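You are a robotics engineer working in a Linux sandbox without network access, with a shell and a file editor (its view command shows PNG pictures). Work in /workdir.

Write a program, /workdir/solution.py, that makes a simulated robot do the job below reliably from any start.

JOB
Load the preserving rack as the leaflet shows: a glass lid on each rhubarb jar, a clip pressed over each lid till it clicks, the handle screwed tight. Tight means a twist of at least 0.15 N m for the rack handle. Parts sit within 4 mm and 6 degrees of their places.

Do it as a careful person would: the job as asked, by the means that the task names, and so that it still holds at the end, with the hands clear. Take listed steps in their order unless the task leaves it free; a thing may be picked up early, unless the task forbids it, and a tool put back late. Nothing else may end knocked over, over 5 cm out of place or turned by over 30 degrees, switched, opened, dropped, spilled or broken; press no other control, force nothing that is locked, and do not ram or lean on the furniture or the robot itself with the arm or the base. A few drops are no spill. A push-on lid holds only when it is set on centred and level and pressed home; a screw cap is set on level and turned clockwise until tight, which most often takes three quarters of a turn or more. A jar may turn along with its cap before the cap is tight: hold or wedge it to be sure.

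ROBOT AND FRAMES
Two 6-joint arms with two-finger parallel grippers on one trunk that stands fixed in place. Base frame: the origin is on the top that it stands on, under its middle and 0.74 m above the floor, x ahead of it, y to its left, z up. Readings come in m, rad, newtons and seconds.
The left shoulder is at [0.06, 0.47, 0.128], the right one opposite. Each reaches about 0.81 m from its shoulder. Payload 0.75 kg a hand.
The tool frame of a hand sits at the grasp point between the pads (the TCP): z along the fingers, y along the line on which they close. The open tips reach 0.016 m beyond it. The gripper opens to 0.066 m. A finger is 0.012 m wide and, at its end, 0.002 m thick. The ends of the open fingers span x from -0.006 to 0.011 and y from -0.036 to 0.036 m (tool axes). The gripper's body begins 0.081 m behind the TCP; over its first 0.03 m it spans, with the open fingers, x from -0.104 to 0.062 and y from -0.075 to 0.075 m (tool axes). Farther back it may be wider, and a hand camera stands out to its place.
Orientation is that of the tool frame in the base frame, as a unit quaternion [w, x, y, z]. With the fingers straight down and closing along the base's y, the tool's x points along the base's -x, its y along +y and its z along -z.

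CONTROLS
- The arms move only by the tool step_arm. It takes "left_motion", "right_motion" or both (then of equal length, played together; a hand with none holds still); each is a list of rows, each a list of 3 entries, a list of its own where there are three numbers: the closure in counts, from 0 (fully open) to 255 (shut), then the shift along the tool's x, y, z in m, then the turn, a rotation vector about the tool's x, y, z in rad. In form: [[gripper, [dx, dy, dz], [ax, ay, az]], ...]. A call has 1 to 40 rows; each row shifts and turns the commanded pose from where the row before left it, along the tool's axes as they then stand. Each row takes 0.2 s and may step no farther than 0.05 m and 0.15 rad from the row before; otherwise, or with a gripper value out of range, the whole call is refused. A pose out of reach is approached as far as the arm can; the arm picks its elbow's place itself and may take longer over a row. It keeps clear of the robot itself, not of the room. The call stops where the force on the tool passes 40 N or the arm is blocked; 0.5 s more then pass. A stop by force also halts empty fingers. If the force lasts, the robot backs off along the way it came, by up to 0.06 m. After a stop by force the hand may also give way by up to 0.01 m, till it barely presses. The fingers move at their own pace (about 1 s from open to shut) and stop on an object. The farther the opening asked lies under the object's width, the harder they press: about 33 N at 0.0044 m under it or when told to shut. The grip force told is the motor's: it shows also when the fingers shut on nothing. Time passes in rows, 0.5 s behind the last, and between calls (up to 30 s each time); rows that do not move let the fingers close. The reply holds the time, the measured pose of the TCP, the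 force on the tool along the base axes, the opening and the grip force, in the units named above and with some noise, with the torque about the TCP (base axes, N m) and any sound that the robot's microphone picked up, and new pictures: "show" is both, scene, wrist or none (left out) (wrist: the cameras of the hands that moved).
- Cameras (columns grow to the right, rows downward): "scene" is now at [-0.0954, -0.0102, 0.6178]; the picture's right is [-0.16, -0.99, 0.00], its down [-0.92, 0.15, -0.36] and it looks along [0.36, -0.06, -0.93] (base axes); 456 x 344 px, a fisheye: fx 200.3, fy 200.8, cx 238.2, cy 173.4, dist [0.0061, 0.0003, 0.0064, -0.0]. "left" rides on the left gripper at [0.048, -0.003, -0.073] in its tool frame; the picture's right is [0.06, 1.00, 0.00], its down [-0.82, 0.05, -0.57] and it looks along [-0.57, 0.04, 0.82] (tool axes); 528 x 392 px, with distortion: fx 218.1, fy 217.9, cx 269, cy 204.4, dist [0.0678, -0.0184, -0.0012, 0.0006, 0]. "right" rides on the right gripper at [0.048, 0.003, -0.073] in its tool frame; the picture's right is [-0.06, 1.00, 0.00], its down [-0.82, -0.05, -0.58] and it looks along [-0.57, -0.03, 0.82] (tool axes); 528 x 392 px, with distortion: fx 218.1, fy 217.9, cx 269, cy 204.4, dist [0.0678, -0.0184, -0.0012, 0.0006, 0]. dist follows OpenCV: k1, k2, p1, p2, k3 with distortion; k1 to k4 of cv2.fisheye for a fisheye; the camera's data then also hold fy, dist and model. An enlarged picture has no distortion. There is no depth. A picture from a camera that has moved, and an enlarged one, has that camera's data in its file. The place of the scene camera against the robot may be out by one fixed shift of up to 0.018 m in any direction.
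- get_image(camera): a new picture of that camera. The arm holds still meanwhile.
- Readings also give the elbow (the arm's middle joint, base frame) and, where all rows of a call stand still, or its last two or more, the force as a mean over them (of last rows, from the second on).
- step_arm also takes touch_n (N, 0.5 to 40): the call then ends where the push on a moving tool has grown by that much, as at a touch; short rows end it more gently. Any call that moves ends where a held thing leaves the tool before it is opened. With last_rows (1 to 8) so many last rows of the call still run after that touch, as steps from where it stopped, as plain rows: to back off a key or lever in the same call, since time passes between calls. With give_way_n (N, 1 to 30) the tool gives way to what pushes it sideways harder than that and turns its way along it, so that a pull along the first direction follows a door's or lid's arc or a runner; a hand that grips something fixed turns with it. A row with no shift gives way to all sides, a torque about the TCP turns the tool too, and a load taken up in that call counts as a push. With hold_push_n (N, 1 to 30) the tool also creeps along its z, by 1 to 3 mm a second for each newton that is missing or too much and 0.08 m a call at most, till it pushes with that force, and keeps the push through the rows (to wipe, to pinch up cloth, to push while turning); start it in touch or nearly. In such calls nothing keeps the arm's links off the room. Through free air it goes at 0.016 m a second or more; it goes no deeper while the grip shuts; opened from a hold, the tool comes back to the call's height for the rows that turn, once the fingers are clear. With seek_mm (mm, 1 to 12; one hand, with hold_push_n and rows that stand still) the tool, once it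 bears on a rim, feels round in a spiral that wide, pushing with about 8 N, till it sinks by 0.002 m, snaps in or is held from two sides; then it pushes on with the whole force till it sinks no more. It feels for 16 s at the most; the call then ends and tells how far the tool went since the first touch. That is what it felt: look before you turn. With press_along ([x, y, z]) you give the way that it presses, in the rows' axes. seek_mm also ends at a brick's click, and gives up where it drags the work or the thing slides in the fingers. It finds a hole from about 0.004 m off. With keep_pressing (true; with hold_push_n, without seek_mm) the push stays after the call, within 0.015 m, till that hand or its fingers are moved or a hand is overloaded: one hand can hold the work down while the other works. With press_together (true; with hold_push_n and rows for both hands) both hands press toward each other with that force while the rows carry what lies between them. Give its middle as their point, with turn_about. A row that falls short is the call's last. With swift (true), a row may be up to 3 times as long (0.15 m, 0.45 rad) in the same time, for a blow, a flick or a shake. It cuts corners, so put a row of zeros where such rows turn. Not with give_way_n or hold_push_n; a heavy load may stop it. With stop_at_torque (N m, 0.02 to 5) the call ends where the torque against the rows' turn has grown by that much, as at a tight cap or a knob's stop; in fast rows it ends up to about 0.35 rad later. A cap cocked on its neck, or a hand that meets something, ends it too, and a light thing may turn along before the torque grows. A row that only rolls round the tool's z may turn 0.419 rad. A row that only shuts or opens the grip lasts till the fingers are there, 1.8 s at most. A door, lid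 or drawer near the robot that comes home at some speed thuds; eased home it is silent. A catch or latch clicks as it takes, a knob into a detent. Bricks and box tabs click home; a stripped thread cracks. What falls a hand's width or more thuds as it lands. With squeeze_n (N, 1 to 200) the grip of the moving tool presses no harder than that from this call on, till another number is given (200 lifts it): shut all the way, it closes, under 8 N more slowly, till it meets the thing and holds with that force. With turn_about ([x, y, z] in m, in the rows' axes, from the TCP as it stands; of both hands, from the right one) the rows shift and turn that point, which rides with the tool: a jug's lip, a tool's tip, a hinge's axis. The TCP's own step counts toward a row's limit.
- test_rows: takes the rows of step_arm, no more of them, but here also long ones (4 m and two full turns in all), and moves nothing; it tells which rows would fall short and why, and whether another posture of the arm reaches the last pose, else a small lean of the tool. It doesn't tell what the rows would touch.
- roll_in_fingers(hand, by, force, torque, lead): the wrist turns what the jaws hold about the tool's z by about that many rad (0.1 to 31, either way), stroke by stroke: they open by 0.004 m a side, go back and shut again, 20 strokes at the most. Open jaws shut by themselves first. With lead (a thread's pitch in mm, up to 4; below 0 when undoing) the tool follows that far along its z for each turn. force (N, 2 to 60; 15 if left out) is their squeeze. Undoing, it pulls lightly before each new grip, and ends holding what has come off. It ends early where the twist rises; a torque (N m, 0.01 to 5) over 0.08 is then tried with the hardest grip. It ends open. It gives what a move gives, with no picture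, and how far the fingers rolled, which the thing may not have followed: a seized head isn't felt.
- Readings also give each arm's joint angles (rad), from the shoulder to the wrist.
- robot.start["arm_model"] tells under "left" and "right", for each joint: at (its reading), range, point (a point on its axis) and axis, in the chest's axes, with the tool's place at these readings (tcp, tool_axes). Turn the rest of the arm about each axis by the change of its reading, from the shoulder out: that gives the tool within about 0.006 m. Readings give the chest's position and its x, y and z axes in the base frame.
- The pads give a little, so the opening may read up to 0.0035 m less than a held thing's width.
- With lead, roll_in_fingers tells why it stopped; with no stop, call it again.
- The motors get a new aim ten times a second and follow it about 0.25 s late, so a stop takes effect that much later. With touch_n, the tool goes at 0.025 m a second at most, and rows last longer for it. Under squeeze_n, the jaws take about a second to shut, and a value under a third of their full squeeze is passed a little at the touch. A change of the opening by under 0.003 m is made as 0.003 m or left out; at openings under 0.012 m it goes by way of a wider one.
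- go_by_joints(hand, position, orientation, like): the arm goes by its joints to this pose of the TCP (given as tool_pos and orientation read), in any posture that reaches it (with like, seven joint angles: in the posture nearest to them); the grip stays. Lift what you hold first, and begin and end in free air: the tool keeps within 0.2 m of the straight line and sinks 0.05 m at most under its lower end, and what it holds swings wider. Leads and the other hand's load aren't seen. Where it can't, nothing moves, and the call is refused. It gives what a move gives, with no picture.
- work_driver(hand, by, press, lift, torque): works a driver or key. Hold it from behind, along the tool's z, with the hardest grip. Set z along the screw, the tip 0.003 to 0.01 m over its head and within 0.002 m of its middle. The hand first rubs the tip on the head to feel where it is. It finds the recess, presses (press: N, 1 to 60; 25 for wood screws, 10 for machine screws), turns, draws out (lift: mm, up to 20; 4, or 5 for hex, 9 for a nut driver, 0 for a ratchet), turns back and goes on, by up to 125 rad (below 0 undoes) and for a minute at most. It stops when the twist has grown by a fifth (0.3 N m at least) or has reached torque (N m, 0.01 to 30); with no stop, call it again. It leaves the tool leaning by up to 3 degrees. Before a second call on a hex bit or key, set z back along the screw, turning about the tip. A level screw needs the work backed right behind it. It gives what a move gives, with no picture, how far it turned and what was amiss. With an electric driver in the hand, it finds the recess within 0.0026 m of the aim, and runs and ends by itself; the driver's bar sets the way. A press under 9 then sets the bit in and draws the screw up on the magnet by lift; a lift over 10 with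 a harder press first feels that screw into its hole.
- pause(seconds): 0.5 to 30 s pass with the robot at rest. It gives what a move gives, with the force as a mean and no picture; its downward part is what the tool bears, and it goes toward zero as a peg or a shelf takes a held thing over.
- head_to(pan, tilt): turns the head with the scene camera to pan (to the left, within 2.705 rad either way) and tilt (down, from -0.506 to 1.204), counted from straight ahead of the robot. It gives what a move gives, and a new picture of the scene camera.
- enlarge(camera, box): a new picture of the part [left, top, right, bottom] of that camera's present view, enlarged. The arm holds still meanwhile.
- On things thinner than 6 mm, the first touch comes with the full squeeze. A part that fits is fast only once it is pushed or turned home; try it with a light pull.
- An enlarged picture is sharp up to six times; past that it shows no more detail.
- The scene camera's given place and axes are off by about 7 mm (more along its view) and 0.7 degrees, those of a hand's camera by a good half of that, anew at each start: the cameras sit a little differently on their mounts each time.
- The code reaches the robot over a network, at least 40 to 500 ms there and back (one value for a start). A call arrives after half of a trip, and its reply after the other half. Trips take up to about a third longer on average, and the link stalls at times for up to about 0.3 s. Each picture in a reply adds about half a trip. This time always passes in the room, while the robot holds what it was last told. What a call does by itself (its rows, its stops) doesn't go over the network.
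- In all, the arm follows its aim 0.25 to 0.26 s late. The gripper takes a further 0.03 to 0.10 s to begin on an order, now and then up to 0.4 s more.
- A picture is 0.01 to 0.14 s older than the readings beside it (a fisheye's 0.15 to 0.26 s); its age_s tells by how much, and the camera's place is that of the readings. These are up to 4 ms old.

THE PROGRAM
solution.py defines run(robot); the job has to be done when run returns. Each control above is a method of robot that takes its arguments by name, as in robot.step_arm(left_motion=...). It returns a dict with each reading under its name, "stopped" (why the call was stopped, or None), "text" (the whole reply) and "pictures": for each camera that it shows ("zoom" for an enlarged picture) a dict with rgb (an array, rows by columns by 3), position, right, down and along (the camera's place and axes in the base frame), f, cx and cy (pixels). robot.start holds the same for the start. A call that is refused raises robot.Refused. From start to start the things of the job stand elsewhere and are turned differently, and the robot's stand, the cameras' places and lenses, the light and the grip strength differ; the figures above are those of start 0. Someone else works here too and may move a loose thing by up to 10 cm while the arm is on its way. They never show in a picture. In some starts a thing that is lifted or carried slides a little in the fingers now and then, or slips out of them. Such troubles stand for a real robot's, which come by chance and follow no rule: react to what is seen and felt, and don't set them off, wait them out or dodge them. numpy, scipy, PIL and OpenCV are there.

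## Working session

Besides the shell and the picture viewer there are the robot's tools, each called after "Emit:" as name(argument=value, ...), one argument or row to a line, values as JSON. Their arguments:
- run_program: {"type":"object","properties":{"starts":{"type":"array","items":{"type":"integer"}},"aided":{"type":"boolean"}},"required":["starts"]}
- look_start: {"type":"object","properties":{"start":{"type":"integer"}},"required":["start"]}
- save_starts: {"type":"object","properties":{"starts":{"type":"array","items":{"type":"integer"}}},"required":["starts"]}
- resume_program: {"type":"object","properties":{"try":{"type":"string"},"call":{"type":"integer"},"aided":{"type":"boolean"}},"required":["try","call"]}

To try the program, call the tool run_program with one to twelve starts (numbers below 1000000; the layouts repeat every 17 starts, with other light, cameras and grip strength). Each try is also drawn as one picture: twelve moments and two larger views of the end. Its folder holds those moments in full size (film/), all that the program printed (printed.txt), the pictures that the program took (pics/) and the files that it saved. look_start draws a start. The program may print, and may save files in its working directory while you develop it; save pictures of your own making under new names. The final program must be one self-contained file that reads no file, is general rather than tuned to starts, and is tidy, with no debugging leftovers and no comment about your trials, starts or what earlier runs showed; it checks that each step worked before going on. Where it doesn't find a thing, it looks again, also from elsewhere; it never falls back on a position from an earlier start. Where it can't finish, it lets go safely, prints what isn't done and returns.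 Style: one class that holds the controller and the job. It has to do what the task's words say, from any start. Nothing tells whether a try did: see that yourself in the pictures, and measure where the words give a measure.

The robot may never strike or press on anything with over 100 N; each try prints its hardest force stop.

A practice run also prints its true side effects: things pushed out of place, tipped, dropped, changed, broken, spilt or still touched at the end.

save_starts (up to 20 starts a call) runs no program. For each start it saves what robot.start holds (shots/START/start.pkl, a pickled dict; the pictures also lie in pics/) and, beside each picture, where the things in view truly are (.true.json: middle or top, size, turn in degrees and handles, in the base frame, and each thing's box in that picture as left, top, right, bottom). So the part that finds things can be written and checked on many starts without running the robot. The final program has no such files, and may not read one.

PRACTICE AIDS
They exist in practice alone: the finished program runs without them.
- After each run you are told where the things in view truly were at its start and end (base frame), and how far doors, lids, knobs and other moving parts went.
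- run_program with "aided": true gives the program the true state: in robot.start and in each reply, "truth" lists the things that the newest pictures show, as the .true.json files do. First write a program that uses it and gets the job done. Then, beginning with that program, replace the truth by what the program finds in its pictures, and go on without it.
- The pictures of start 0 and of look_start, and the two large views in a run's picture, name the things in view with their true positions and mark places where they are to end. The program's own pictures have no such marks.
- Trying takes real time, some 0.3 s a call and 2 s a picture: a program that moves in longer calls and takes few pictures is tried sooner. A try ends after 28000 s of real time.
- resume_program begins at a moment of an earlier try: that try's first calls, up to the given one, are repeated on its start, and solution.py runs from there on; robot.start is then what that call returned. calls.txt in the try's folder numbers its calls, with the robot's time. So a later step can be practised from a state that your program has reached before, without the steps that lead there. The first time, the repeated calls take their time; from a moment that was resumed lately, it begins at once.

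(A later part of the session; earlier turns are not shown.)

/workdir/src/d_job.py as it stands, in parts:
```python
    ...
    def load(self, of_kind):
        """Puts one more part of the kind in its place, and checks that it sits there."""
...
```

```bash
cd /workdir; for s in 31 19 10; do echo "== $s"; grep "TOPPLE\|fallen\|TROUBLE\|LYING\|survey\| error\|found jar" runs/035_start$s/notes.txt | cut -c1-170 | grep -v "found jar" | head -16; done; grep "found jar" runs/035_start19/notes.txt | tail -4; python3 - <<'E'
import pickle
L=pickle.load(open('runs/035_start31/log.pkl','rb')); last=None
for i,(c,k,r,p) in enumerate(L):
    for t in r.get('truth') or []:
        if t['name']=='preserving rack' and t['centre']!=last: last=t['centre']; print(i+1,c,last,r.get('left_tool_pos'),r.get('right_tool_pos'))
E
```

```text
== 31
40 survey 0.39 [354.6 103.9  -2.4] {'jar': 0, 'lid': 0, 'clip': 0, 'handle': 0}
45 error [13.5 25.7  1.2]
60 TOPPLE jar [288.  -23.8  29.3] 47.28312749231598
75 survey 0.4 [321.4 179.8  -5.1] {'jar': 1, 'lid': 0, 'clip': 0, 'handle': 0}
78 survey 0.4 [321.4 179.8  -5.1] {'jar': 1, 'lid': 0, 'clip': 0, 'handle': 0}
81 survey 0.4 [321.4 179.8  -5.1] {'jar': 1, 'lid': 0, 'clip': 0, 'handle': 0}
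84 survey 0.4 [321.4 179.8  -5.1] {'jar': 1, 'lid': 0, 'clip': 0, 'handle': 0}
89 error [-3.2  0.6  3.8]
89 LYING [('rhubarb jar', [0.327, 0.016, 0.028], 90, 135.0)] 1
102 fallen fallen jar q 0.31 [329.2  19.6  25.3] tilt, top [86.2 47.2] [('rhubarb jar', [0.327, 0.016, 0.028], 90, 135.0)]
105 fallen fallen jar q 0.34 [715.1 146.1  24.4] tilt, top [  95.9 -128.5] [('rhubarb jar', [0.327, 0.016, 0.028], 90, 135.0)]
108 fallen fallen jar q 0.57 [321.8  21.7  27.5] tilt, top [90.2 42.4] [('rhubarb jar', [0.327, 0.016, 0.028], 90, 135.0)]
110 locate fallen jar shift [ 6.3 -4.3  3.5] turn [-1.3 -1.1  0.4] q 0.48 skew [0.5 0.  0. ]
112 locate fallen jar shift [ 0.5 -0.6 -0.2] turn [-0.3 -0.1 -0. ] q 0.41 skew [0.5 0.  0. ]
115 grip fallen jar 0.0547 50.0
117 held fallen jar shift [0.8 0.1 2. ] turn [0.1 1.6 0.1] q 0.47 skew [0.5 0.  0. ]
== 19
41 survey 0.38 [356.8 101.3  -9.5] {'jar': 0, 'lid': 0, 'clip': 0, 'handle': 0}
46 error [-8.5 -0.3  9.3]
60 TOPPLE jar [279.5 -26.4  29.3] 74.64309701649056
75 survey 0.4 [352.1 102.   -5.7] {'jar': 1, 'lid': 0, 'clip': 0, 'handle': 0}
78 survey 0.4 [352.1 102.   -5.7] {'jar': 1, 'lid': 0, 'clip': 0, 'handle': 0}
81 survey 0.4 [352.1 102.   -5.7] {'jar': 1, 'lid': 0, 'clip': 0, 'handle': 0}
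84 survey 0.4 [352.1 102.   -5.7] {'jar': 1, 'lid': 0, 'clip': 0, 'handle': 0}
89 error [-4.  -0.6  5.4]
89 LYING [('rhubarb jar', [0.295, -0.006, 0.044], 21, 176.0)] 1
102 fallen fallen jar q 0.42 [308.2 -11.4  22.8] tilt, top [90.2 10.1] [('rhubarb jar', [0.295, -0.006, 0.044], 21, 176.0)]
104 locate fallen jar shift [-14.8   1.2  -4.8] turn [ 0.7 -3.2  0.4] q 0.16 skew [-0.   2.7  0. ]
104 TROUBLE the fallen jar is not where it was ['stand_jar_up', 'pick', 'reach_for', 'locate']
== 10
38 survey 0.44 [355.3 111.9  -6.7] {'jar': 0, 'lid': 0, 'clip': 0, 'handle': 0}
43 error [ 8.3 10.2  5.5]
55 TOPPLE jar [192.9  38.1  29.3] 19.840560575545425
70 survey 0.48 [369.9 123.2  -9.4] {'jar': 1, 'lid': 0, 'clip': 0, 'handle': 0}
73 survey 0.48 [369.9 123.2  -9.4] {'jar': 1, 'lid': 0, 'clip': 0, 'handle': 0}
76 survey 0.48 [369.9 123.2  -9.4] {'jar': 1, 'lid': 0, 'clip': 0, 'handle': 0}
79 survey 0.48 [369.9 123.2  -9.4] {'jar': 1, 'lid': 0, 'clip': 0, 'handle': 0}
84 error [-6.4 -1.1  8.5]
84 LYING [('rhubarb jar', [0.247, 0.076, 0.028], 90, 113.0)] 1
97 fallen fallen jar q 0.42 [250.7  72.3  15.3] tilt, top [109.5  21.1] [('rhubarb jar', [0.247, 0.076, 0.028], 90, 113.0)]
97 TROUBLE the fallen jar is out of reach ['stand_jar_up', 'pick', 'reach_for', 'grasp_pose']
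81   found jar 0.45 [ 325.6 -146.5    7.6]
84   found jar 0.49 [ 241.7 -216.7    7.1]
84   found jar 0.46 [ 178.6 -118.1    7.9]
84   found jar 0.45 [ 325.6 -146.5    7.6]
1 go_by_joints [0.368, 0.128, 0.014] [0.403, 0.3948, 0.274] [0.3964, -0.4697, 0.2611]
46 step_arm [0.318, 0.179, 0.014] [0.249, -0.0474, 0.1389] [0.3606, -0.4703, 0.2388]
```

```bash
cd /workdir; ls; ls src dev tools; wc -l src/*.py; cat mk.sh
```

```text
dev
mk.sh
pics
runs
shots
solution.py
src
start0
tools
view
dev:
base.py
e1.py
e2.py
e3.py
e4.py
e5.py
e6.py
e7.py
m.py
src_015
src_021
src_023
src_024
src_025
src_026
src_029
src_030
src_031
src_032
src_033
v.py

src:
a_geometry.py
b_vision.py
blob.py
c_control.py
d_job.py
t1.py
t2.py
t3.py
t4.py
t5.py
t6.py
t7.py
t8.py
z_dev.py

tools:
arm.py
blob.py
cam.py
clipstat.py
fake.py
fake2.py
fallen.py
falsepos.py
fit.py
held.py
held2.py
heldeval.py
hov.py
j.py
jl.py
kin.py
layouts.py
leafeval.py
mont.py
n.sh
plot.py
press.py
rel.py
replay.py
runs.py
slides.py
stud.py
stud2.py
sub.py
sum.sh
tr.py
   152 src/a_geometry.py
   432 src/b_vision.py
     1 src/blob.py
   427 src/c_control.py
   560 src/d_job.py
    35 src/t1.py
    50 src/t2.py
    16 src/t3.py
    39 src/t4.py
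     4 src/t5.py
     4 src/t6.py
    20 src/t7.py
    14 src/t8.py
    69 src/z_dev.py
  1823 total
#!/bin/sh
cd /workdir/src && cat a_geometry.py b_vision.py c_control.py d_job.py z_dev.py "$@" > ../solution.py && cd .. && python3 -c "import solution"
```

```bash
cd /workdir/src; cat a_geometry.py b_vision.py
```

```text
"""Loads the preserving rack: four jars, a glass lid and a spring clip on each, and the screwed handle.

Parts are found by fitting edge models to the pictures.  The arms are soft and their readings are
skewed, so every grasp and every placing is steered by the hand's own camera.
"""
from contextlib import suppress
from functools import partial
from itertools import product
from types import SimpleNamespace

import cv2
import numpy as np
from scipy.spatial.transform import Rotation

UP = np.array([0.0, 0.0, 1.0])
FLAT = np.array([1.0, 1.0, 0.0])
OPEN, SHUT = 0, 255
FULL_OPENING = 0.066


# ---------------------------------------------------------------- geometry

def unit(v):
    return v / (np.linalg.norm(v, axis=-1, keepdims=True) + 1e-12)


def norm(v):
    return np.linalg.norm(v, axis=-1)


def turn(vector):
    return Rotation.from_rotvec(vector).as_matrix()


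def turn_of(matrix):
    return Rotation.from_matrix(matrix).as_rotvec()


def about_y(angle):
    c, s = np.cos(angle), np.sin(angle)
    return np.array([[c, 0, s], [0, 1, 0], [-s, 0, c]])


def about_z(angle):
    c, s = np.cos(angle), np.sin(angle)
    return np.array([[c, -s, 0], [s, c, 0], [0, 0, 1]])


def wrap(angle, period=2 * np.pi):
    return (angle + period / 2) % period - period / 2


def yaw_of(R):
    return np.arctan2(R[1, 0] - R[0, 1], R[0, 0] + R[1, 1])


def tilt_of(R):
    return np.arccos(np.clip(R[2, 2], -1, 1))


def hand_axes(heading, lean=0.0):
    """Fingers down, leaning by `lean` toward `heading`, with the camera on the side behind."""
    return about_z(heading) @ about_y(np.pi - lean)


def heading_of(R):
    return np.arctan2(-R[0, 1], R[1, 1])


def between(start, end, step, angle_step):
    """Poses from just after `start` up to `end`, no farther apart than the given steps."""
    (p0, R0), (p1, R1) = start, end
    spin = turn_of(R0.T @ R1)
    count = max(1, int(np.ceil(max(norm(p1 - p0) / step, norm(spin) / angle_step))))
    return [(p0 + (p1 - p0) * i / count, R0 @ turn(spin * i / count)) for i in range(1, count + 1)]


# ---------------------------------------------------------------- the arms

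SHOULDER = {"left": np.array([0.06, 0.47, 0.128]), "right": np.array([0.06, -0.47, 0.128])}
UPPER_ARM, FOREARM, HAND = np.array([0.05955, 0.0, 0.3]), 0.3, 0.1997
WRIST_REACH = 0.583
JOINT_RANGE = np.array([[-3.0, -1.75, 0.1, -2.3, 0.22, -2.9], [3.0, 1.18, 2.75, 2.3, 2.05, 2.9]])


def bearing(hand, p):
    return np.arctan2(p[1] - SHOULDER[hand][1], p[0] - SHOULDER[hand][0])


def chain(hand, q):
    """Place and axis of each joint, and the pose of the tool."""
    R = about_z(q[0])
    axes = [UP, R[:, 1], R[:, 1]]
    R = R @ about_y(q[1])
    elbow = SHOULDER[hand] + R @ UPPER_ARM
    R = R @ about_y(q[2])
    wrist = elbow + R[:, 2] * FOREARM
    R = R @ about_z(q[3])
    axes += [R[:, 2], R[:, 1]]
    R = R @ about_y(q[4]) @ about_z(q[5])
    places = [SHOULDER[hand], SHOULDER[hand], elbow, wrist, wrist, wrist]
    return np.array(places), np.array(axes + [R[:, 2]]), (wrist + R[:, 2] * HAND, R)


def joints_for(hand, p, R, near=None):
    wrist = p - R[:, 2] * HAND - SHOULDER[hand]
    upper, kink = norm(UPPER_ARM), np.arctan2(UPPER_ARM[0], UPPER_ARM[2])
    bend = np.arccos(np.clip((wrist @ wrist - upper ** 2 - FOREARM ** 2) / (2 * upper * FOREARM), -1, 0.99))
    rise = np.arctan2(norm(wrist[:2]), wrist[2]) - np.arctan2(FOREARM * np.sin(bend), upper + FOREARM * np.cos(bend))
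    waist = np.arctan2(wrist[1], wrist[0])
    M = (about_z(waist) @ about_y(rise + bend)).T @ R
    q = np.array([waist, rise - kink, bend + kink, np.arctan2(M[1, 2], M[0, 2]),
                  np.arccos(np.clip(M[2, 2], -1, 1)), np.arctan2(M[2, 1], -M[2, 0])])
    if near is None:
        return q
    flipped = q * [1, 1, 1, 1, -1, 1] + [0, 0, 0, np.pi, 0, np.pi]
    return min((near + wrap(option - near) for option in (q, flipped)), key=lambda option: np.abs(option - near).sum())


def in_reach(hand, p, R, slack=0.0):
    """Whether the pose leaves the joints some room; the more the hand leans, the straighter the elbow may be."""
    q = joints_for(hand, p, R)
    stretch = norm(p - R[:, 2] * HAND - SHOULDER[hand]) - 0.016 * norm(R[:2, 2])
    return stretch < WRIST_REACH + slack and np.all(q > JOINT_RANGE[0]) and np.all(q < JOINT_RANGE[1])


def joint_lag(hand, q):
    """How far each soft joint sags under the arm's weight, and how far friction makes it trail."""
    places, axes, (tool, _) = chain(hand, q)

    def lever(point, joint):
        return axes[joint] @ np.cross(UP, point - places[joint])

    elbow, wrist = places[2], places[3]
    shoulder_load = (0.9 * lever(elbow, 1) + lever(wrist, 1) + 0.5 * lever(tool, 1)) / 2.4
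    elbow_load = (lever(wrist, 2) + 0.5 * lever(tool, 2)) / 1.5
    sag = -np.array([0, 60 * shoulder_load, 22 * elbow_load, 40 * lever(tool, 3), 30 * lever(tool, 4), 0])
    play = np.array([2.5, 8 + 31 * abs(shoulder_load), 7, 2, 3.5, 2.5])
    return sag / 1000, play / 1000


def gripper_points(opening):
    """Points on the outside of the gripper, in tool axes."""
    points = []
    for side in (-1, 1):
        for back in np.linspace(0, 0.09, 7):
            y = side * (opening / 2 + 0.002 + 0.4 * back)
            points += [[0.008 + 0.2 * back, y, 0.016 - back], [-0.004 - 0.35 * back, y, 0.016 - back]]
        points.append([0.062, side * 0.018, -0.066])
    points += [[x, y, z] for x in np.linspace(-0.104, 0.062, 7) for y in np.linspace(-0.075, 0.075, 6) for z in (-0.081, -0.12)]
    return np.array(points)


# ---------------------------------------------------------------- edge models
# An edge list has a row for each sample: point, tangent, cue and weight.  RED edges have the
# redder side, DARK edges the darker side, on the tangent's left as the camera sees it.

ANY, RED, DARK = 0, 1, 2
CUE, WEIGHT = 6, 7


def edge_list(points, tangents, cue, weight):
    n = len(points)
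    return np.column_stack([points, np.broadcast_to(tangents, (n, 3)), np.full(n, cue), np.full(n, weight)])


def segment(a, b, cue=ANY, n=8, weight=1.0):
    a, b = np.array(a, float), np.array(b, float)
    return edge_list(a + (np.arange(n)[:, None] + 0.5) / n * (b - a), unit(b - a), cue, weight)


def ring(radius, z, cue=ANY, n=40, weight=1.0, way=1):
    angle = np.arange(n) * 2 * np.pi / n
    c, s = np.cos(angle), np.sin(angle)
    return edge_list(np.c_[radius * c, radius * s, np.full(n, z)], way * np.c_[-s, c, 0 * c], cue, weight)


def flanks(radius, z0, z1, eye, cue=ANY, n=8, weight=1.0):
    """The two straight outlines of an upright cylinder."""
    distance, toward = norm(eye[:2]), np.arctan2(eye[1], eye[0])
    aside = np.arccos(min(1, radius / distance))
    lines = []
    for angle, heights in ((toward + aside, (z0, z1)), (toward - aside, (z1, z0))):
        ends = [[radius * np.cos(angle), radius * np.sin(angle), z] for z in heights]
        lines.append(segment(*ends, cue, n, weight * (distance > radius)))
    return np.vstack(lines)


def block_outline(centre, half, rounding, eye, cue):
    half, eye = half - rounding, eye - centre
    lines = []
    for k in range(3):
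        i, j = (k + 1) % 3, (k + 2) % 3
        for si, sj in ((-1, -1), (-1, 1), (1, -1), (1, 1)):
            if (si * eye[i] > half[i]) != (sj * eye[j] > half[j]):
                middle, along = np.zeros(3), np.eye(3)[k]
                middle[i], middle[j] = si * half[i], sj * half[j]
                outward = unit(np.cross(along, eye - middle))
                way = np.sign(outward @ middle)
                middle += centre + way * outward * rounding
                lines.append(segment(middle - way * along * half[k], middle + way * along * half[k], cue, 8))
    return np.vstack(lines)


def weighted(edges, factor):
    edges[:, WEIGHT] *= factor
    return edges


def near_side(edges, eye):
    return ((eye[:2] - edges[:, :2]) * edges[:, :2]).sum(1) > 0


def near_half(edges, eye):
    return edges[near_side(edges, eye)]


def far_half(edges, eye):
    return edges[~near_side(edges, eye)]


def radius_seen_at(edges, eye, z):
    """How far from the axis the lines of sight through the edges pass the height z."""
    return norm(eye[:2] + (edges[:, :2] - eye[:2]) * (z - eye[2]) / (edges[:, 2:3] - eye[2] + 1e-9))


def behind_box(points, eye, centre, half):
    sight = eye - points + 1e-12
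    a, b = (centre - half - points) / sight, (centre + half - points) / sight
    return np.maximum(np.minimum(a, b).max(1), 0) < np.minimum(np.maximum(a, b).min(1), 1)


def behind_cylinder(points, eye, radius, z0, z1):
    sight = eye - points + 1e-12
    t0, t1 = np.sort(np.clip([(z0 - points[:, 2]) / sight[:, 2], (z1 - points[:, 2]) / sight[:, 2]], 0, 1), axis=0)
    t = np.clip(-(points[:, :2] * sight[:, :2]).sum(1) / (sight[:, :2] ** 2).sum(1), t0, t1)
    return (t1 > t0) & (norm(points[:, :2] + t[:, None] * sight[:, :2]) < radius)


def jar_mouth(eye):
    mouth, fruit = ring(0.0241, 0.075, RED), ring(0.0236, 0.0641, RED)
    mouth[radius_seen_at(mouth, eye, 0.0641) > 0.0236, CUE:] = ANY, 0.5
    return np.vstack([mouth, fruit[radius_seen_at(fruit, eye, 0.075) < 0.0241]])


def jar_outline(eye):
    top = ring(0.028, 0.075)
    return np.vstack([jar_mouth(eye), weighted(top, 1 - 0.6 * near_side(top, eye)), near_half(ring(0.028, 0.0669), eye),
                      near_half(ring(0.0251, 0.0059, RED, weight=0.5), eye),
                      near_half(ring(0.0276, 0.001, weight=0.5), eye),
                      flanks(0.0251, 0.008, 0.052, eye, RED, weight=0.5), flanks(0.0276, 0.004, 0.052, eye, weight=0.5)])


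def fallen_jar_outline(eye):
    """The red fruit from any side, and the pale band that tells the jar's mouth from its foot."""
    foot = far_half(ring(0.0251, 0.0059, RED, way=-1), eye) if eye[2] < 0 else near_half(ring(0.0251, 0.0059, RED), eye)
    return np.vstack([weighted(jar_mouth(eye), 0.6 * (eye[2] - 0.075 > 0.4 * norm(eye[:2]))), foot,
                      near_half(ring(0.028, 0.0669, RED, way=-1), eye), ring(0.028, 0.075, n=24, weight=0.5),
                      flanks(0.0251, 0.008, 0.058, eye, RED, n=14), flanks(0.0276, 0.004, 0.075, eye, weight=0.5)])


def lid_outline(eye):
    rubber = ring(0.028, 0.0085, RED)
    rubber[near_side(rubber, eye), 2] -= 0.0024
    return np.vstack([rubber, ring(0.0226, 0.0085, RED, way=-1), far_half(ring(0.0275, 0.018, weight=0.5), eye)])


CLIP_BLOCK = np.array([0, 0, 0.0336]), np.array([0.0097, 0.0067, 0.0064])


def clip_outline(eye):
    x, y, z = 0.0295, 0.0092, 0.0272
    front = y * np.sign(eye[1])
    steel = np.vstack([line for side in (-1, 1) for line in (
        segment([-x, side * y, z], [x, side * y, z], n=16), segment([side * x, -y, z], [side * x, y, z], n=6),
        segment([side * x, front, 0.025], [side * x, front, 0.007], n=6, weight=0.5))])
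    centre, half = CLIP_BLOCK
    return np.vstack([block_outline(centre, half, 0.0015, eye, RED),
                      steel[~behind_box(steel[:, :3], eye, centre, half + 0.001 * FLAT)]])


CUPS = np.array([[0.045, 0.045, 0], [-0.045, 0.045, 0], [-0.045, -0.045, 0], [0.045, -0.045, 0]])
CUP_FLOOR, CUP_RIM = 0.007, 0.027


def rack_outline(eye):
    lines = [ring(0.009, 0.0155, n=12)]
    for k, cup in enumerate(CUPS):
        for line in ring(0.0314, CUP_RIM, n=32), near_half(ring(0.0314, CUP_FLOOR, n=24, weight=0.4), eye - cup):
            line[:, :3] += cup
            lines.append(line)
        R = about_z(k * np.pi / 2)
        z = 0 if R[:, 0] @ eye > 0.0834 else CUP_FLOOR
        lines.append(segment(R @ [0.0834, -0.06, z], R @ [0.0834, 0.06, z], n=16))
    edges = np.vstack(lines)
    for cup in CUPS:
        points = edges[:, :3] - cup
        edges = edges[(norm(points[:, :2]) < 0.032) | ~behind_cylinder(points, eye - cup, 0.033, 0, CUP_RIM)]
    return edges


def handle_outline(eye):
    shaft = np.vstack([flanks(0.0047, 0.036, 0.106, eye, n=12), flanks(0.0078, 0.001, 0.028, eye, n=6),
                       near_half(ring(0.0075, 0.0, n=16), eye)])
    shoulder = far_half(ring(0.0157, 0.1354, n=24), eye)
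    return np.vstack([shaft[~behind_cylinder(shaft[:, :3], eye, 0.0165, 0.114, 0.141)],
                      flanks(0.0157, 0.1144, 0.1354, eye), near_half(ring(0.0157, 0.1144, n=24), eye),
                      ring(0.0118, 0.141, n=20), shoulder[radius_seen_at(shoulder, eye, 0.141) > 0.0133]])


def holder_outline(eye):
    top = ring(0.018, 0.04, RED, n=28)
    top[near_side(top, eye), CUE:] = ANY, 0.4
    return np.vstack([top, ring(0.0093, 0.04, DARK, n=16), flanks(0.018, 0.002, 0.038, eye, RED, n=6),
                      near_half(ring(0.018, 0, RED, n=28), eye)])


RIDGE = np.array([0, 0.056, 0.263])


def leaflet_outline(eye):
    """A leaning card on a flat foot, both paler than the table."""
    face = np.array([[-0.21, -0.093, 0.005], RIDGE - [0.21, 0, 0], RIDGE + [0.21, 0, 0], [0.21, -0.093, 0.005]])
    foot = np.array([[-0.21, -0.096, 0.002], [-0.21, 0.096, 0.002], [0.21, 0.096, 0.002], [0.21, -0.096, 0.002]])
    face = face[::1 if np.cross(face[3] - face[0], face[1] - face[0]) @ (eye - face[0]) > 0 else -1]
    sides = list(zip(face, np.roll(face, -1, 0)))
    low = np.vstack([segment(a, b, DARK, n) for a, b, n in zip(foot, foot[1:], (10, 20, 10))])
    free = np.any([(low[:, :3] - eye) @ np.cross(a - eye, b - eye) < 0 for a, b in sides], axis=0)
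    return np.vstack([segment(a, b, DARK, int(60 * norm(b - a))) for a, b in sides] + [low[free]])


def finger_outline(opening):
    lines = []
    for side in (-1, 1):
        front, rear = np.array([0.0075, side * opening / 2, 0.016]), np.array([-0.0025, side * opening / 2, 0.016])
        outer = front + [0, side * 0.002, 0]
        for a, b in ((outer + np.array([0.216, side * 0.397, -1]) * 0.025, outer),
                     (0.9 * front + 0.1 * rear, 0.1 * front + 0.9 * rear),
                     (rear, rear + np.array([-0.353, side * 0.095, -1]) * 0.03)):
            lines.append(segment(*((a, b)[::side]), DARK, 10))
    return np.vstack(lines)


def kind(name, outline, solids, **more):
    """`solids` are upright cylinders (x, y, radius, foot, top) that enclose the part."""
    return SimpleNamespace(name=name, outline=outline, solids=np.array(solids), height=max(s[4] for s in solids), **more)


# sure: the quality of a fit that shows it is there; mark: the height that pictures fix best;
# grip: the height that the pads take; depth: where on the pads, beyond the TCP; width: between the pads;
# lean: the most with which it is put in its place; seat: the height of its foot on the rack;
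# entry: how far it slides down onto that seat.
JAR = kind("jar", jar_outline, [[0, 0, 0.029, 0, 0.074]],
           sure=0.36, mark=0.072, grip=0.06, depth=0.0, width=0.056, lean=0.36, seat=0.007, entry=0.02)
FALLEN_JAR = kind("fallen jar", fallen_jar_outline, JAR.solids, sure=0.36, mark=0.055, grip=0.055, depth=0.0, width=0.056)
LID = kind("lid", lid_outline, [[0, 0, 0.029, 0.004, 0.018]],
           sure=0.36, mark=0.0085, grip=0.0135, depth=0.01, width=0.056, lean=0.36, seat=0.076, entry=0.006)
CLIP = kind("clip", clip_outline, [[x, 0, 0.012, 0, 0.028] for x in (-0.023, -0.008, 0.008, 0.023)] + [[0, 0, 0.012, 0.027, 0.04]],
            sure=0.3, mark=0.03, grip=0.0355, depth=0.01, width=0.019, lean=0.22, seat=0.068, entry=0.026)
HANDLE = kind("handle", handle_outline, [[0, 0, 0.006, 0, 0.107], [0, 0, 0.017, 0.107, 0.141]],
              sure=0.2, mark=0.125, grip=0.124, depth=0.0, width=0.031, lean=np.inf, seat=0.02, entry=0.004)
RACK = kind("rack", rack_outline, [[x, y, 0.033, 0, CUP_RIM] for x, y, _ in CUPS])
LEAFLET = kind("leaflet", leaflet_outline, [[x, y, 0.04, 0, top] for x in np.linspace(-0.18, 0.18, 7)
                                            for y, top in ((-0.06, 0.1), (-0.01, 0.2), (0.056, 0.265))], width=0.003)
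HOLDER = kind("holder", holder_outline, [[0, 0, 0.018, 0, 0.04]])
BOARD = 0.009


def new_part(of_kind, p, yaw=0.0):
    return SimpleNamespace(kind=of_kind, p=np.array(p, float), R=about_z(yaw))


def lacking(of_kind, parts):
    """How many of the kind the job needs besides these parts."""
    return (1 if of_kind is HANDLE else len(CUPS)) - sum(part.kind is of_kind for part in parts)


def without(parts, unwanted):
    return [part for part in parts if not any(part is other for other in unwanted)]


def moved(edges, p, R):
    return np.column_stack([edges[:, :3] @ R.T + p, edges[:, 3:6] @ R.T, edges[:, CUE:]])


def copied(part, pivot, shift, spin):
    return SimpleNamespace(kind=part.kind, p=pivot + shift + spin @ (part.p - pivot), R=spin @ part.R)


def adopt(parts, copies):
    for part, copy in zip(parts, copies):
        part.p, part.R = copy.p, copy.R


def posed(parts, shift, angle=0.0):
    """Copies of the parts, turned about the first of them and shifted."""
    return [copied(part, parts[0].p, shift, about_z(angle)) for part in parts]


def visible_edges(eye, parts, others):
    """The edges of the parts that none of the others hides from the eye."""
    found = []
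    for part in parts:
        edges = moved(part.kind.outline(part.R.T @ (eye - part.p)), part.p, part.R)
        for other in others:
            if other is not part and norm(np.cross(other.p - eye, unit(part.p - eye))) < 0.25:
                points, from_eye = (edges[:, :3] - other.p) @ other.R, (eye - other.p) @ other.R
                for x, y, *cylinder in other.kind.solids:
                    edges[behind_cylinder(points - [x, y, 0], from_eye - [x, y, 0], *cylinder), WEIGHT] = 0
        found.append(edges[edges[:, WEIGHT] > 0])
    return np.vstack(found)


# ---------------------------------------------------------------- pictures

def make_view(picture, by_hand=False):
    rgb = np.asarray(picture["rgb"])
    return SimpleNamespace(rgb=rgb, log=np.log(rgb.astype(np.float32) + 12), slopes={}, by_hand=by_hand,
                           eye=np.array(picture["position"], float),
                           axes=np.array([picture["right"], picture["down"], picture["along"]], float),
                           f=np.array([picture["f"], picture.get("fy", picture["f"])]),
                           centre=np.array([picture["cx"], picture["cy"]]), dist=picture.get("dist"),
                           fisheye=picture.get("model") == "fisheye", hidden=np.zeros(rgb.shape[:2], np.uint8))


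def project(view, points):
    seen = (points - view.eye) @ view.axes.T
    xy, z, k = seen[..., :2], seen[..., 2:], view.dist
    r = norm(xy)[..., None] + 1e-12
    if view.fisheye:
        angle = np.arctan2(r, z)
        xy = xy * angle * np.polyval([*k[::-1], 1], angle ** 2) / r
    else:
        xy = xy / np.maximum(z, 0.2 * r)
        if k is not None:
            r2 = np.minimum((xy ** 2).sum(-1, keepdims=True), 3)
            skewed = np.array([k[3], k[2]])
            xy = xy * (1 + k[0] * r2 + k[1] * r2 ** 2 + 2 * (xy @ skewed)[..., None]) + r2 * skewed
    return xy * view.f + view.centre


def edge_pixels(view, points, tangents):
    """Where edge points lie in the picture, their normals there, and which of them are in sight."""
    pixels = project(view, points)
    along = unit(project(view, points + tangents * 1e-4) - pixels)
    limit = np.array(view.hidden.shape[::-1]) - 3
    index = np.clip(pixels, 0, limit).astype(int)
    sight = np.all((pixels > 2) & (pixels < limit), -1) & (view.hidden[index[..., 1], index[..., 0]] == 0)
    return pixels, along[..., ::-1] * [1, -1], sight


def edge_response(view, pixels, normals, cue, blur):
    """The contrast across supposed edges, and a score from -1 to 1 for how like an edge they are."""
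    if blur not in view.slopes:
        smooth = cv2.GaussianBlur(view.log, (0, 0), blur) * np.float32(np.hypot(blur, 1) / 8)
        view.slopes[blur] = [cv2.Sobel(smooth, cv2.CV_32F, *order) for order in ((1, 0), (0, 1))]
    gx, gy = [cv2.remap(slope, pixels.astype(np.float32), None, cv2.INTER_LINEAR) for slope in view.slopes[blur]]
    nx, ny = normals[..., :1], normals[..., 1:]

    def contrast(slope):
        red, light = slope[..., 0] - slope[..., 1], slope.mean(-1)
        return np.where(cue == ANY, np.hypot(light, red), np.where(cue == RED, 1.5 * red, -light))

    across, along = contrast(gx * nx + gy * ny), np.abs(contrast(gy * nx - gx * ny))
    return across, (across - along * (cue == ANY)) / (np.hypot(across, along) + np.where(cue == DARK, 0.06, 0.02))


def grid(half, step, heights=(0.0,)):
    ticks = np.arange(-round(half / step), round(half / step) + 1) * step
    return np.array([[x, y, z] for x in ticks for y in ticks for z in heights])


def shift_scores(view, edges, shifts, blur=2.0):
    """How well the picture shows the edges under each of the shifts."""
    scores = []
    for some in np.array_split(shifts, 1 + len(shifts) * len(edges) // 200000):
        pixels, normals, sight = edge_pixels(view, edges[:, :3] + some[:, None], edges[:, 3:6])
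        weight = sight * edges[:, WEIGHT]
        score = edge_response(view, pixels, normals, edges[:, CUE], blur)[1]
        scores.append((score * weight).sum(1) / (0.7 * weight.sum(1) + 0.3 * edges[:, WEIGHT].sum()))
    return np.concatenate(scores)


def peaks(shifts, scores, count, apart):
    """The indices of the best scores whose shifts lie apart from each other."""
    scores, found = scores.copy(), []
    for _ in range(count):
        if scores.max() > -np.inf:
            found.append(scores.argmax())
            scores[norm(shifts[:, :2] - shifts[found[-1], :2]) < apart] = -np.inf
    return found


def nearest_edges(view, pixels, normals, cue, reach):
    """The offset along each normal to the likeliest edge in the picture, and how sure that is."""
    offsets = np.arange(-int(2.5 * reach + 2), int(2.5 * reach + 2) + 1.0)
    strength, score = edge_response(view, pixels + offsets[:, None, None] * normals, normals, cue, 1.0)
    peak = (strength[1:-1] > strength[:-2]) & (strength[1:-1] >= strength[2:])
    sure = peak * np.maximum(score[1:-1], 0) ** 2 * np.exp(-0.5 * (offsets[1:-1, None] / reach) ** 2)
    best, each = sure.argmax(0), np.arange(len(pixels))
    a, b, c = strength[best, each], strength[best + 1, each], strength[best + 2, each]
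    return offsets[best + 1] + np.clip(0.5 * (a - c) / (a - 2 * b + c - 1e-9), -0.5, 0.5), sure[best, each]


# How far from its supposed place an edge is sought, in pixels, round by round.
REACHES = 5, 4, 3, 3, 2, 2, 1.5, 1.5, 1, 1
FAR_REACHES = 10, 10, 8, 8, 6, 6, 5, 4, *REACHES


def track(view, edges, pivot, spread, shift=(0, 0, 0), axes=np.eye(3), reaches=REACHES):
    """Fits the edges to the picture as a rigid body.

    `spread` is the expected size of its shift and of its turn about the pivot, along `axes`.
    Returns the shift, the turn and the share of the edges in sight that were met.
    """
    if len(edges) < 10:
        return np.array(shift, float), np.eye(3), 0.0
    scale = np.kron(np.eye(2), axes) * spread
    state = np.linalg.solve(scale, np.r_[shift, 0, 0, 0])
    for reach in reaches:
        motion = scale @ state
        spin = turn(motion[3:])
        arms = (edges[:, :3] - pivot) @ spin.T
        points = pivot + motion[:3] + arms
        pixels, normals, sight = edge_pixels(view, points, edges[:, 3:6] @ spin.T)
        push = np.stack([((project(view, points + d * 1e-5) - pixels) * normals).sum(1) * 1e5 for d in np.eye(3)], 1)
        jacobian = np.hstack([push, np.cross(arms, push)]) @ scale
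        offsets, sure = nearest_edges(view, pixels, normals, edges[:, CUE], reach)
        weight = sight * edges[:, WEIGHT]
        firm = jacobian.T * (sure * weight / (reach ** 2 + 2))
        state = state + np.linalg.solve(firm @ jacobian + np.eye(6), firm @ offsets - state)
    motion = scale @ state
    return motion[:3], turn(motion[3:]), (sure * weight).sum() / (weight.sum() + 8)


def sightings(view, parts, shifts, angles=(0.0,), others=(), count=3):
    """The likeliest places of the parts, as one upright body: pairs of quality and posed copies, best first."""
    distance, step = norm(view.eye - parts[0].p), np.diff(np.unique(shifts[:, 0]))[0]
    blur = np.clip(round(0.4 * step * view.f[0] / distance), 1.5, 4)
    tiles, scores = np.round(shifts[:, :2] / (0.5 * distance)), np.zeros((len(angles), len(shifts)))
    for tile in np.unique(tiles, axis=0):
        inside = np.all(tiles == tile, axis=1)
        middle = shifts[inside].mean(0)
        for k, angle in enumerate(angles):
            body = posed(parts, middle, angle)
            edges = visible_edges(view.eye, body, body)
            scores[k, inside] = shift_scores(view, edges[::1 + len(edges) // 120], shifts[inside] - middle, blur)
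    found = []
    for k in peaks(shifts, scores.max(0), count, max(0.02, 2.5 * step)):
        body = posed(parts, shifts[k], angles[scores[:, k].argmax()])
        edges = visible_edges(view.eye, body, body + list(others))
        shift, spin, quality = track(view, edges, body[0].p, [step, step, 0.004, 0.01, 0.01, 0.1])
        found.append((quality, posed(body, shift, yaw_of(spin))))
    return sorted(found, key=lambda pair: -pair[0])


def best_of(pairs):
    return max(pairs, key=lambda pair: pair[0])


def spot_tipped(view, guesses, shifts, angles, spread, others=()):
    """Like `sightings`, for a part that need not be upright: each guess gives it a tip, which is then refined."""
    found = []
    for guess in guesses:
        for _, (part,) in sightings(view, [guess], shifts, angles, others, count=4):
            for _ in range(3):
                shift, spin, quality = track(view, visible_edges(view.eye, [part], others), part.p, spread, axes=part.R)
                part = copied(part, part.p, shift, spin)
            found.append((quality, part))
    return found


def spot_leaflet(view, middle, shifts, angles):
    """The likeliest pose of the leaflet, which may stand tipped back, with its quality."""
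    guesses = [SimpleNamespace(kind=LEAFLET, p=middle * FLAT + 0.015 * UP, R=turn([tip, 0, 0])) for tip in (0, -0.17)]
    return best_of(spot_tipped(view, guesses, shifts, angles, [0.02] * 3 + [0.07, 0.03, 0.05]))


def spot_fallen_jar(view, middle, others):
    """Likely poses of a jar that lies on its side or leans on something, each with its quality."""
    guesses = [SimpleNamespace(kind=FALLEN_JAR, p=middle + 0.033 * UP, R=turn([tip, 0, 0])) for tip in (1.0, np.pi / 2)]
    found = spot_tipped(view, guesses, grid(0.16, 0.006), np.radians(np.arange(0, 360, 15)), [0.004] * 3 + [0.12, 0.12, 0.02], others)
    return [(quality, jar) for quality, jar in found
            if all(norm((jar.p + jar.R[:, 2] * JAR.height / 2 - other.p)[:2]) > 0.04 for other in others)]
```

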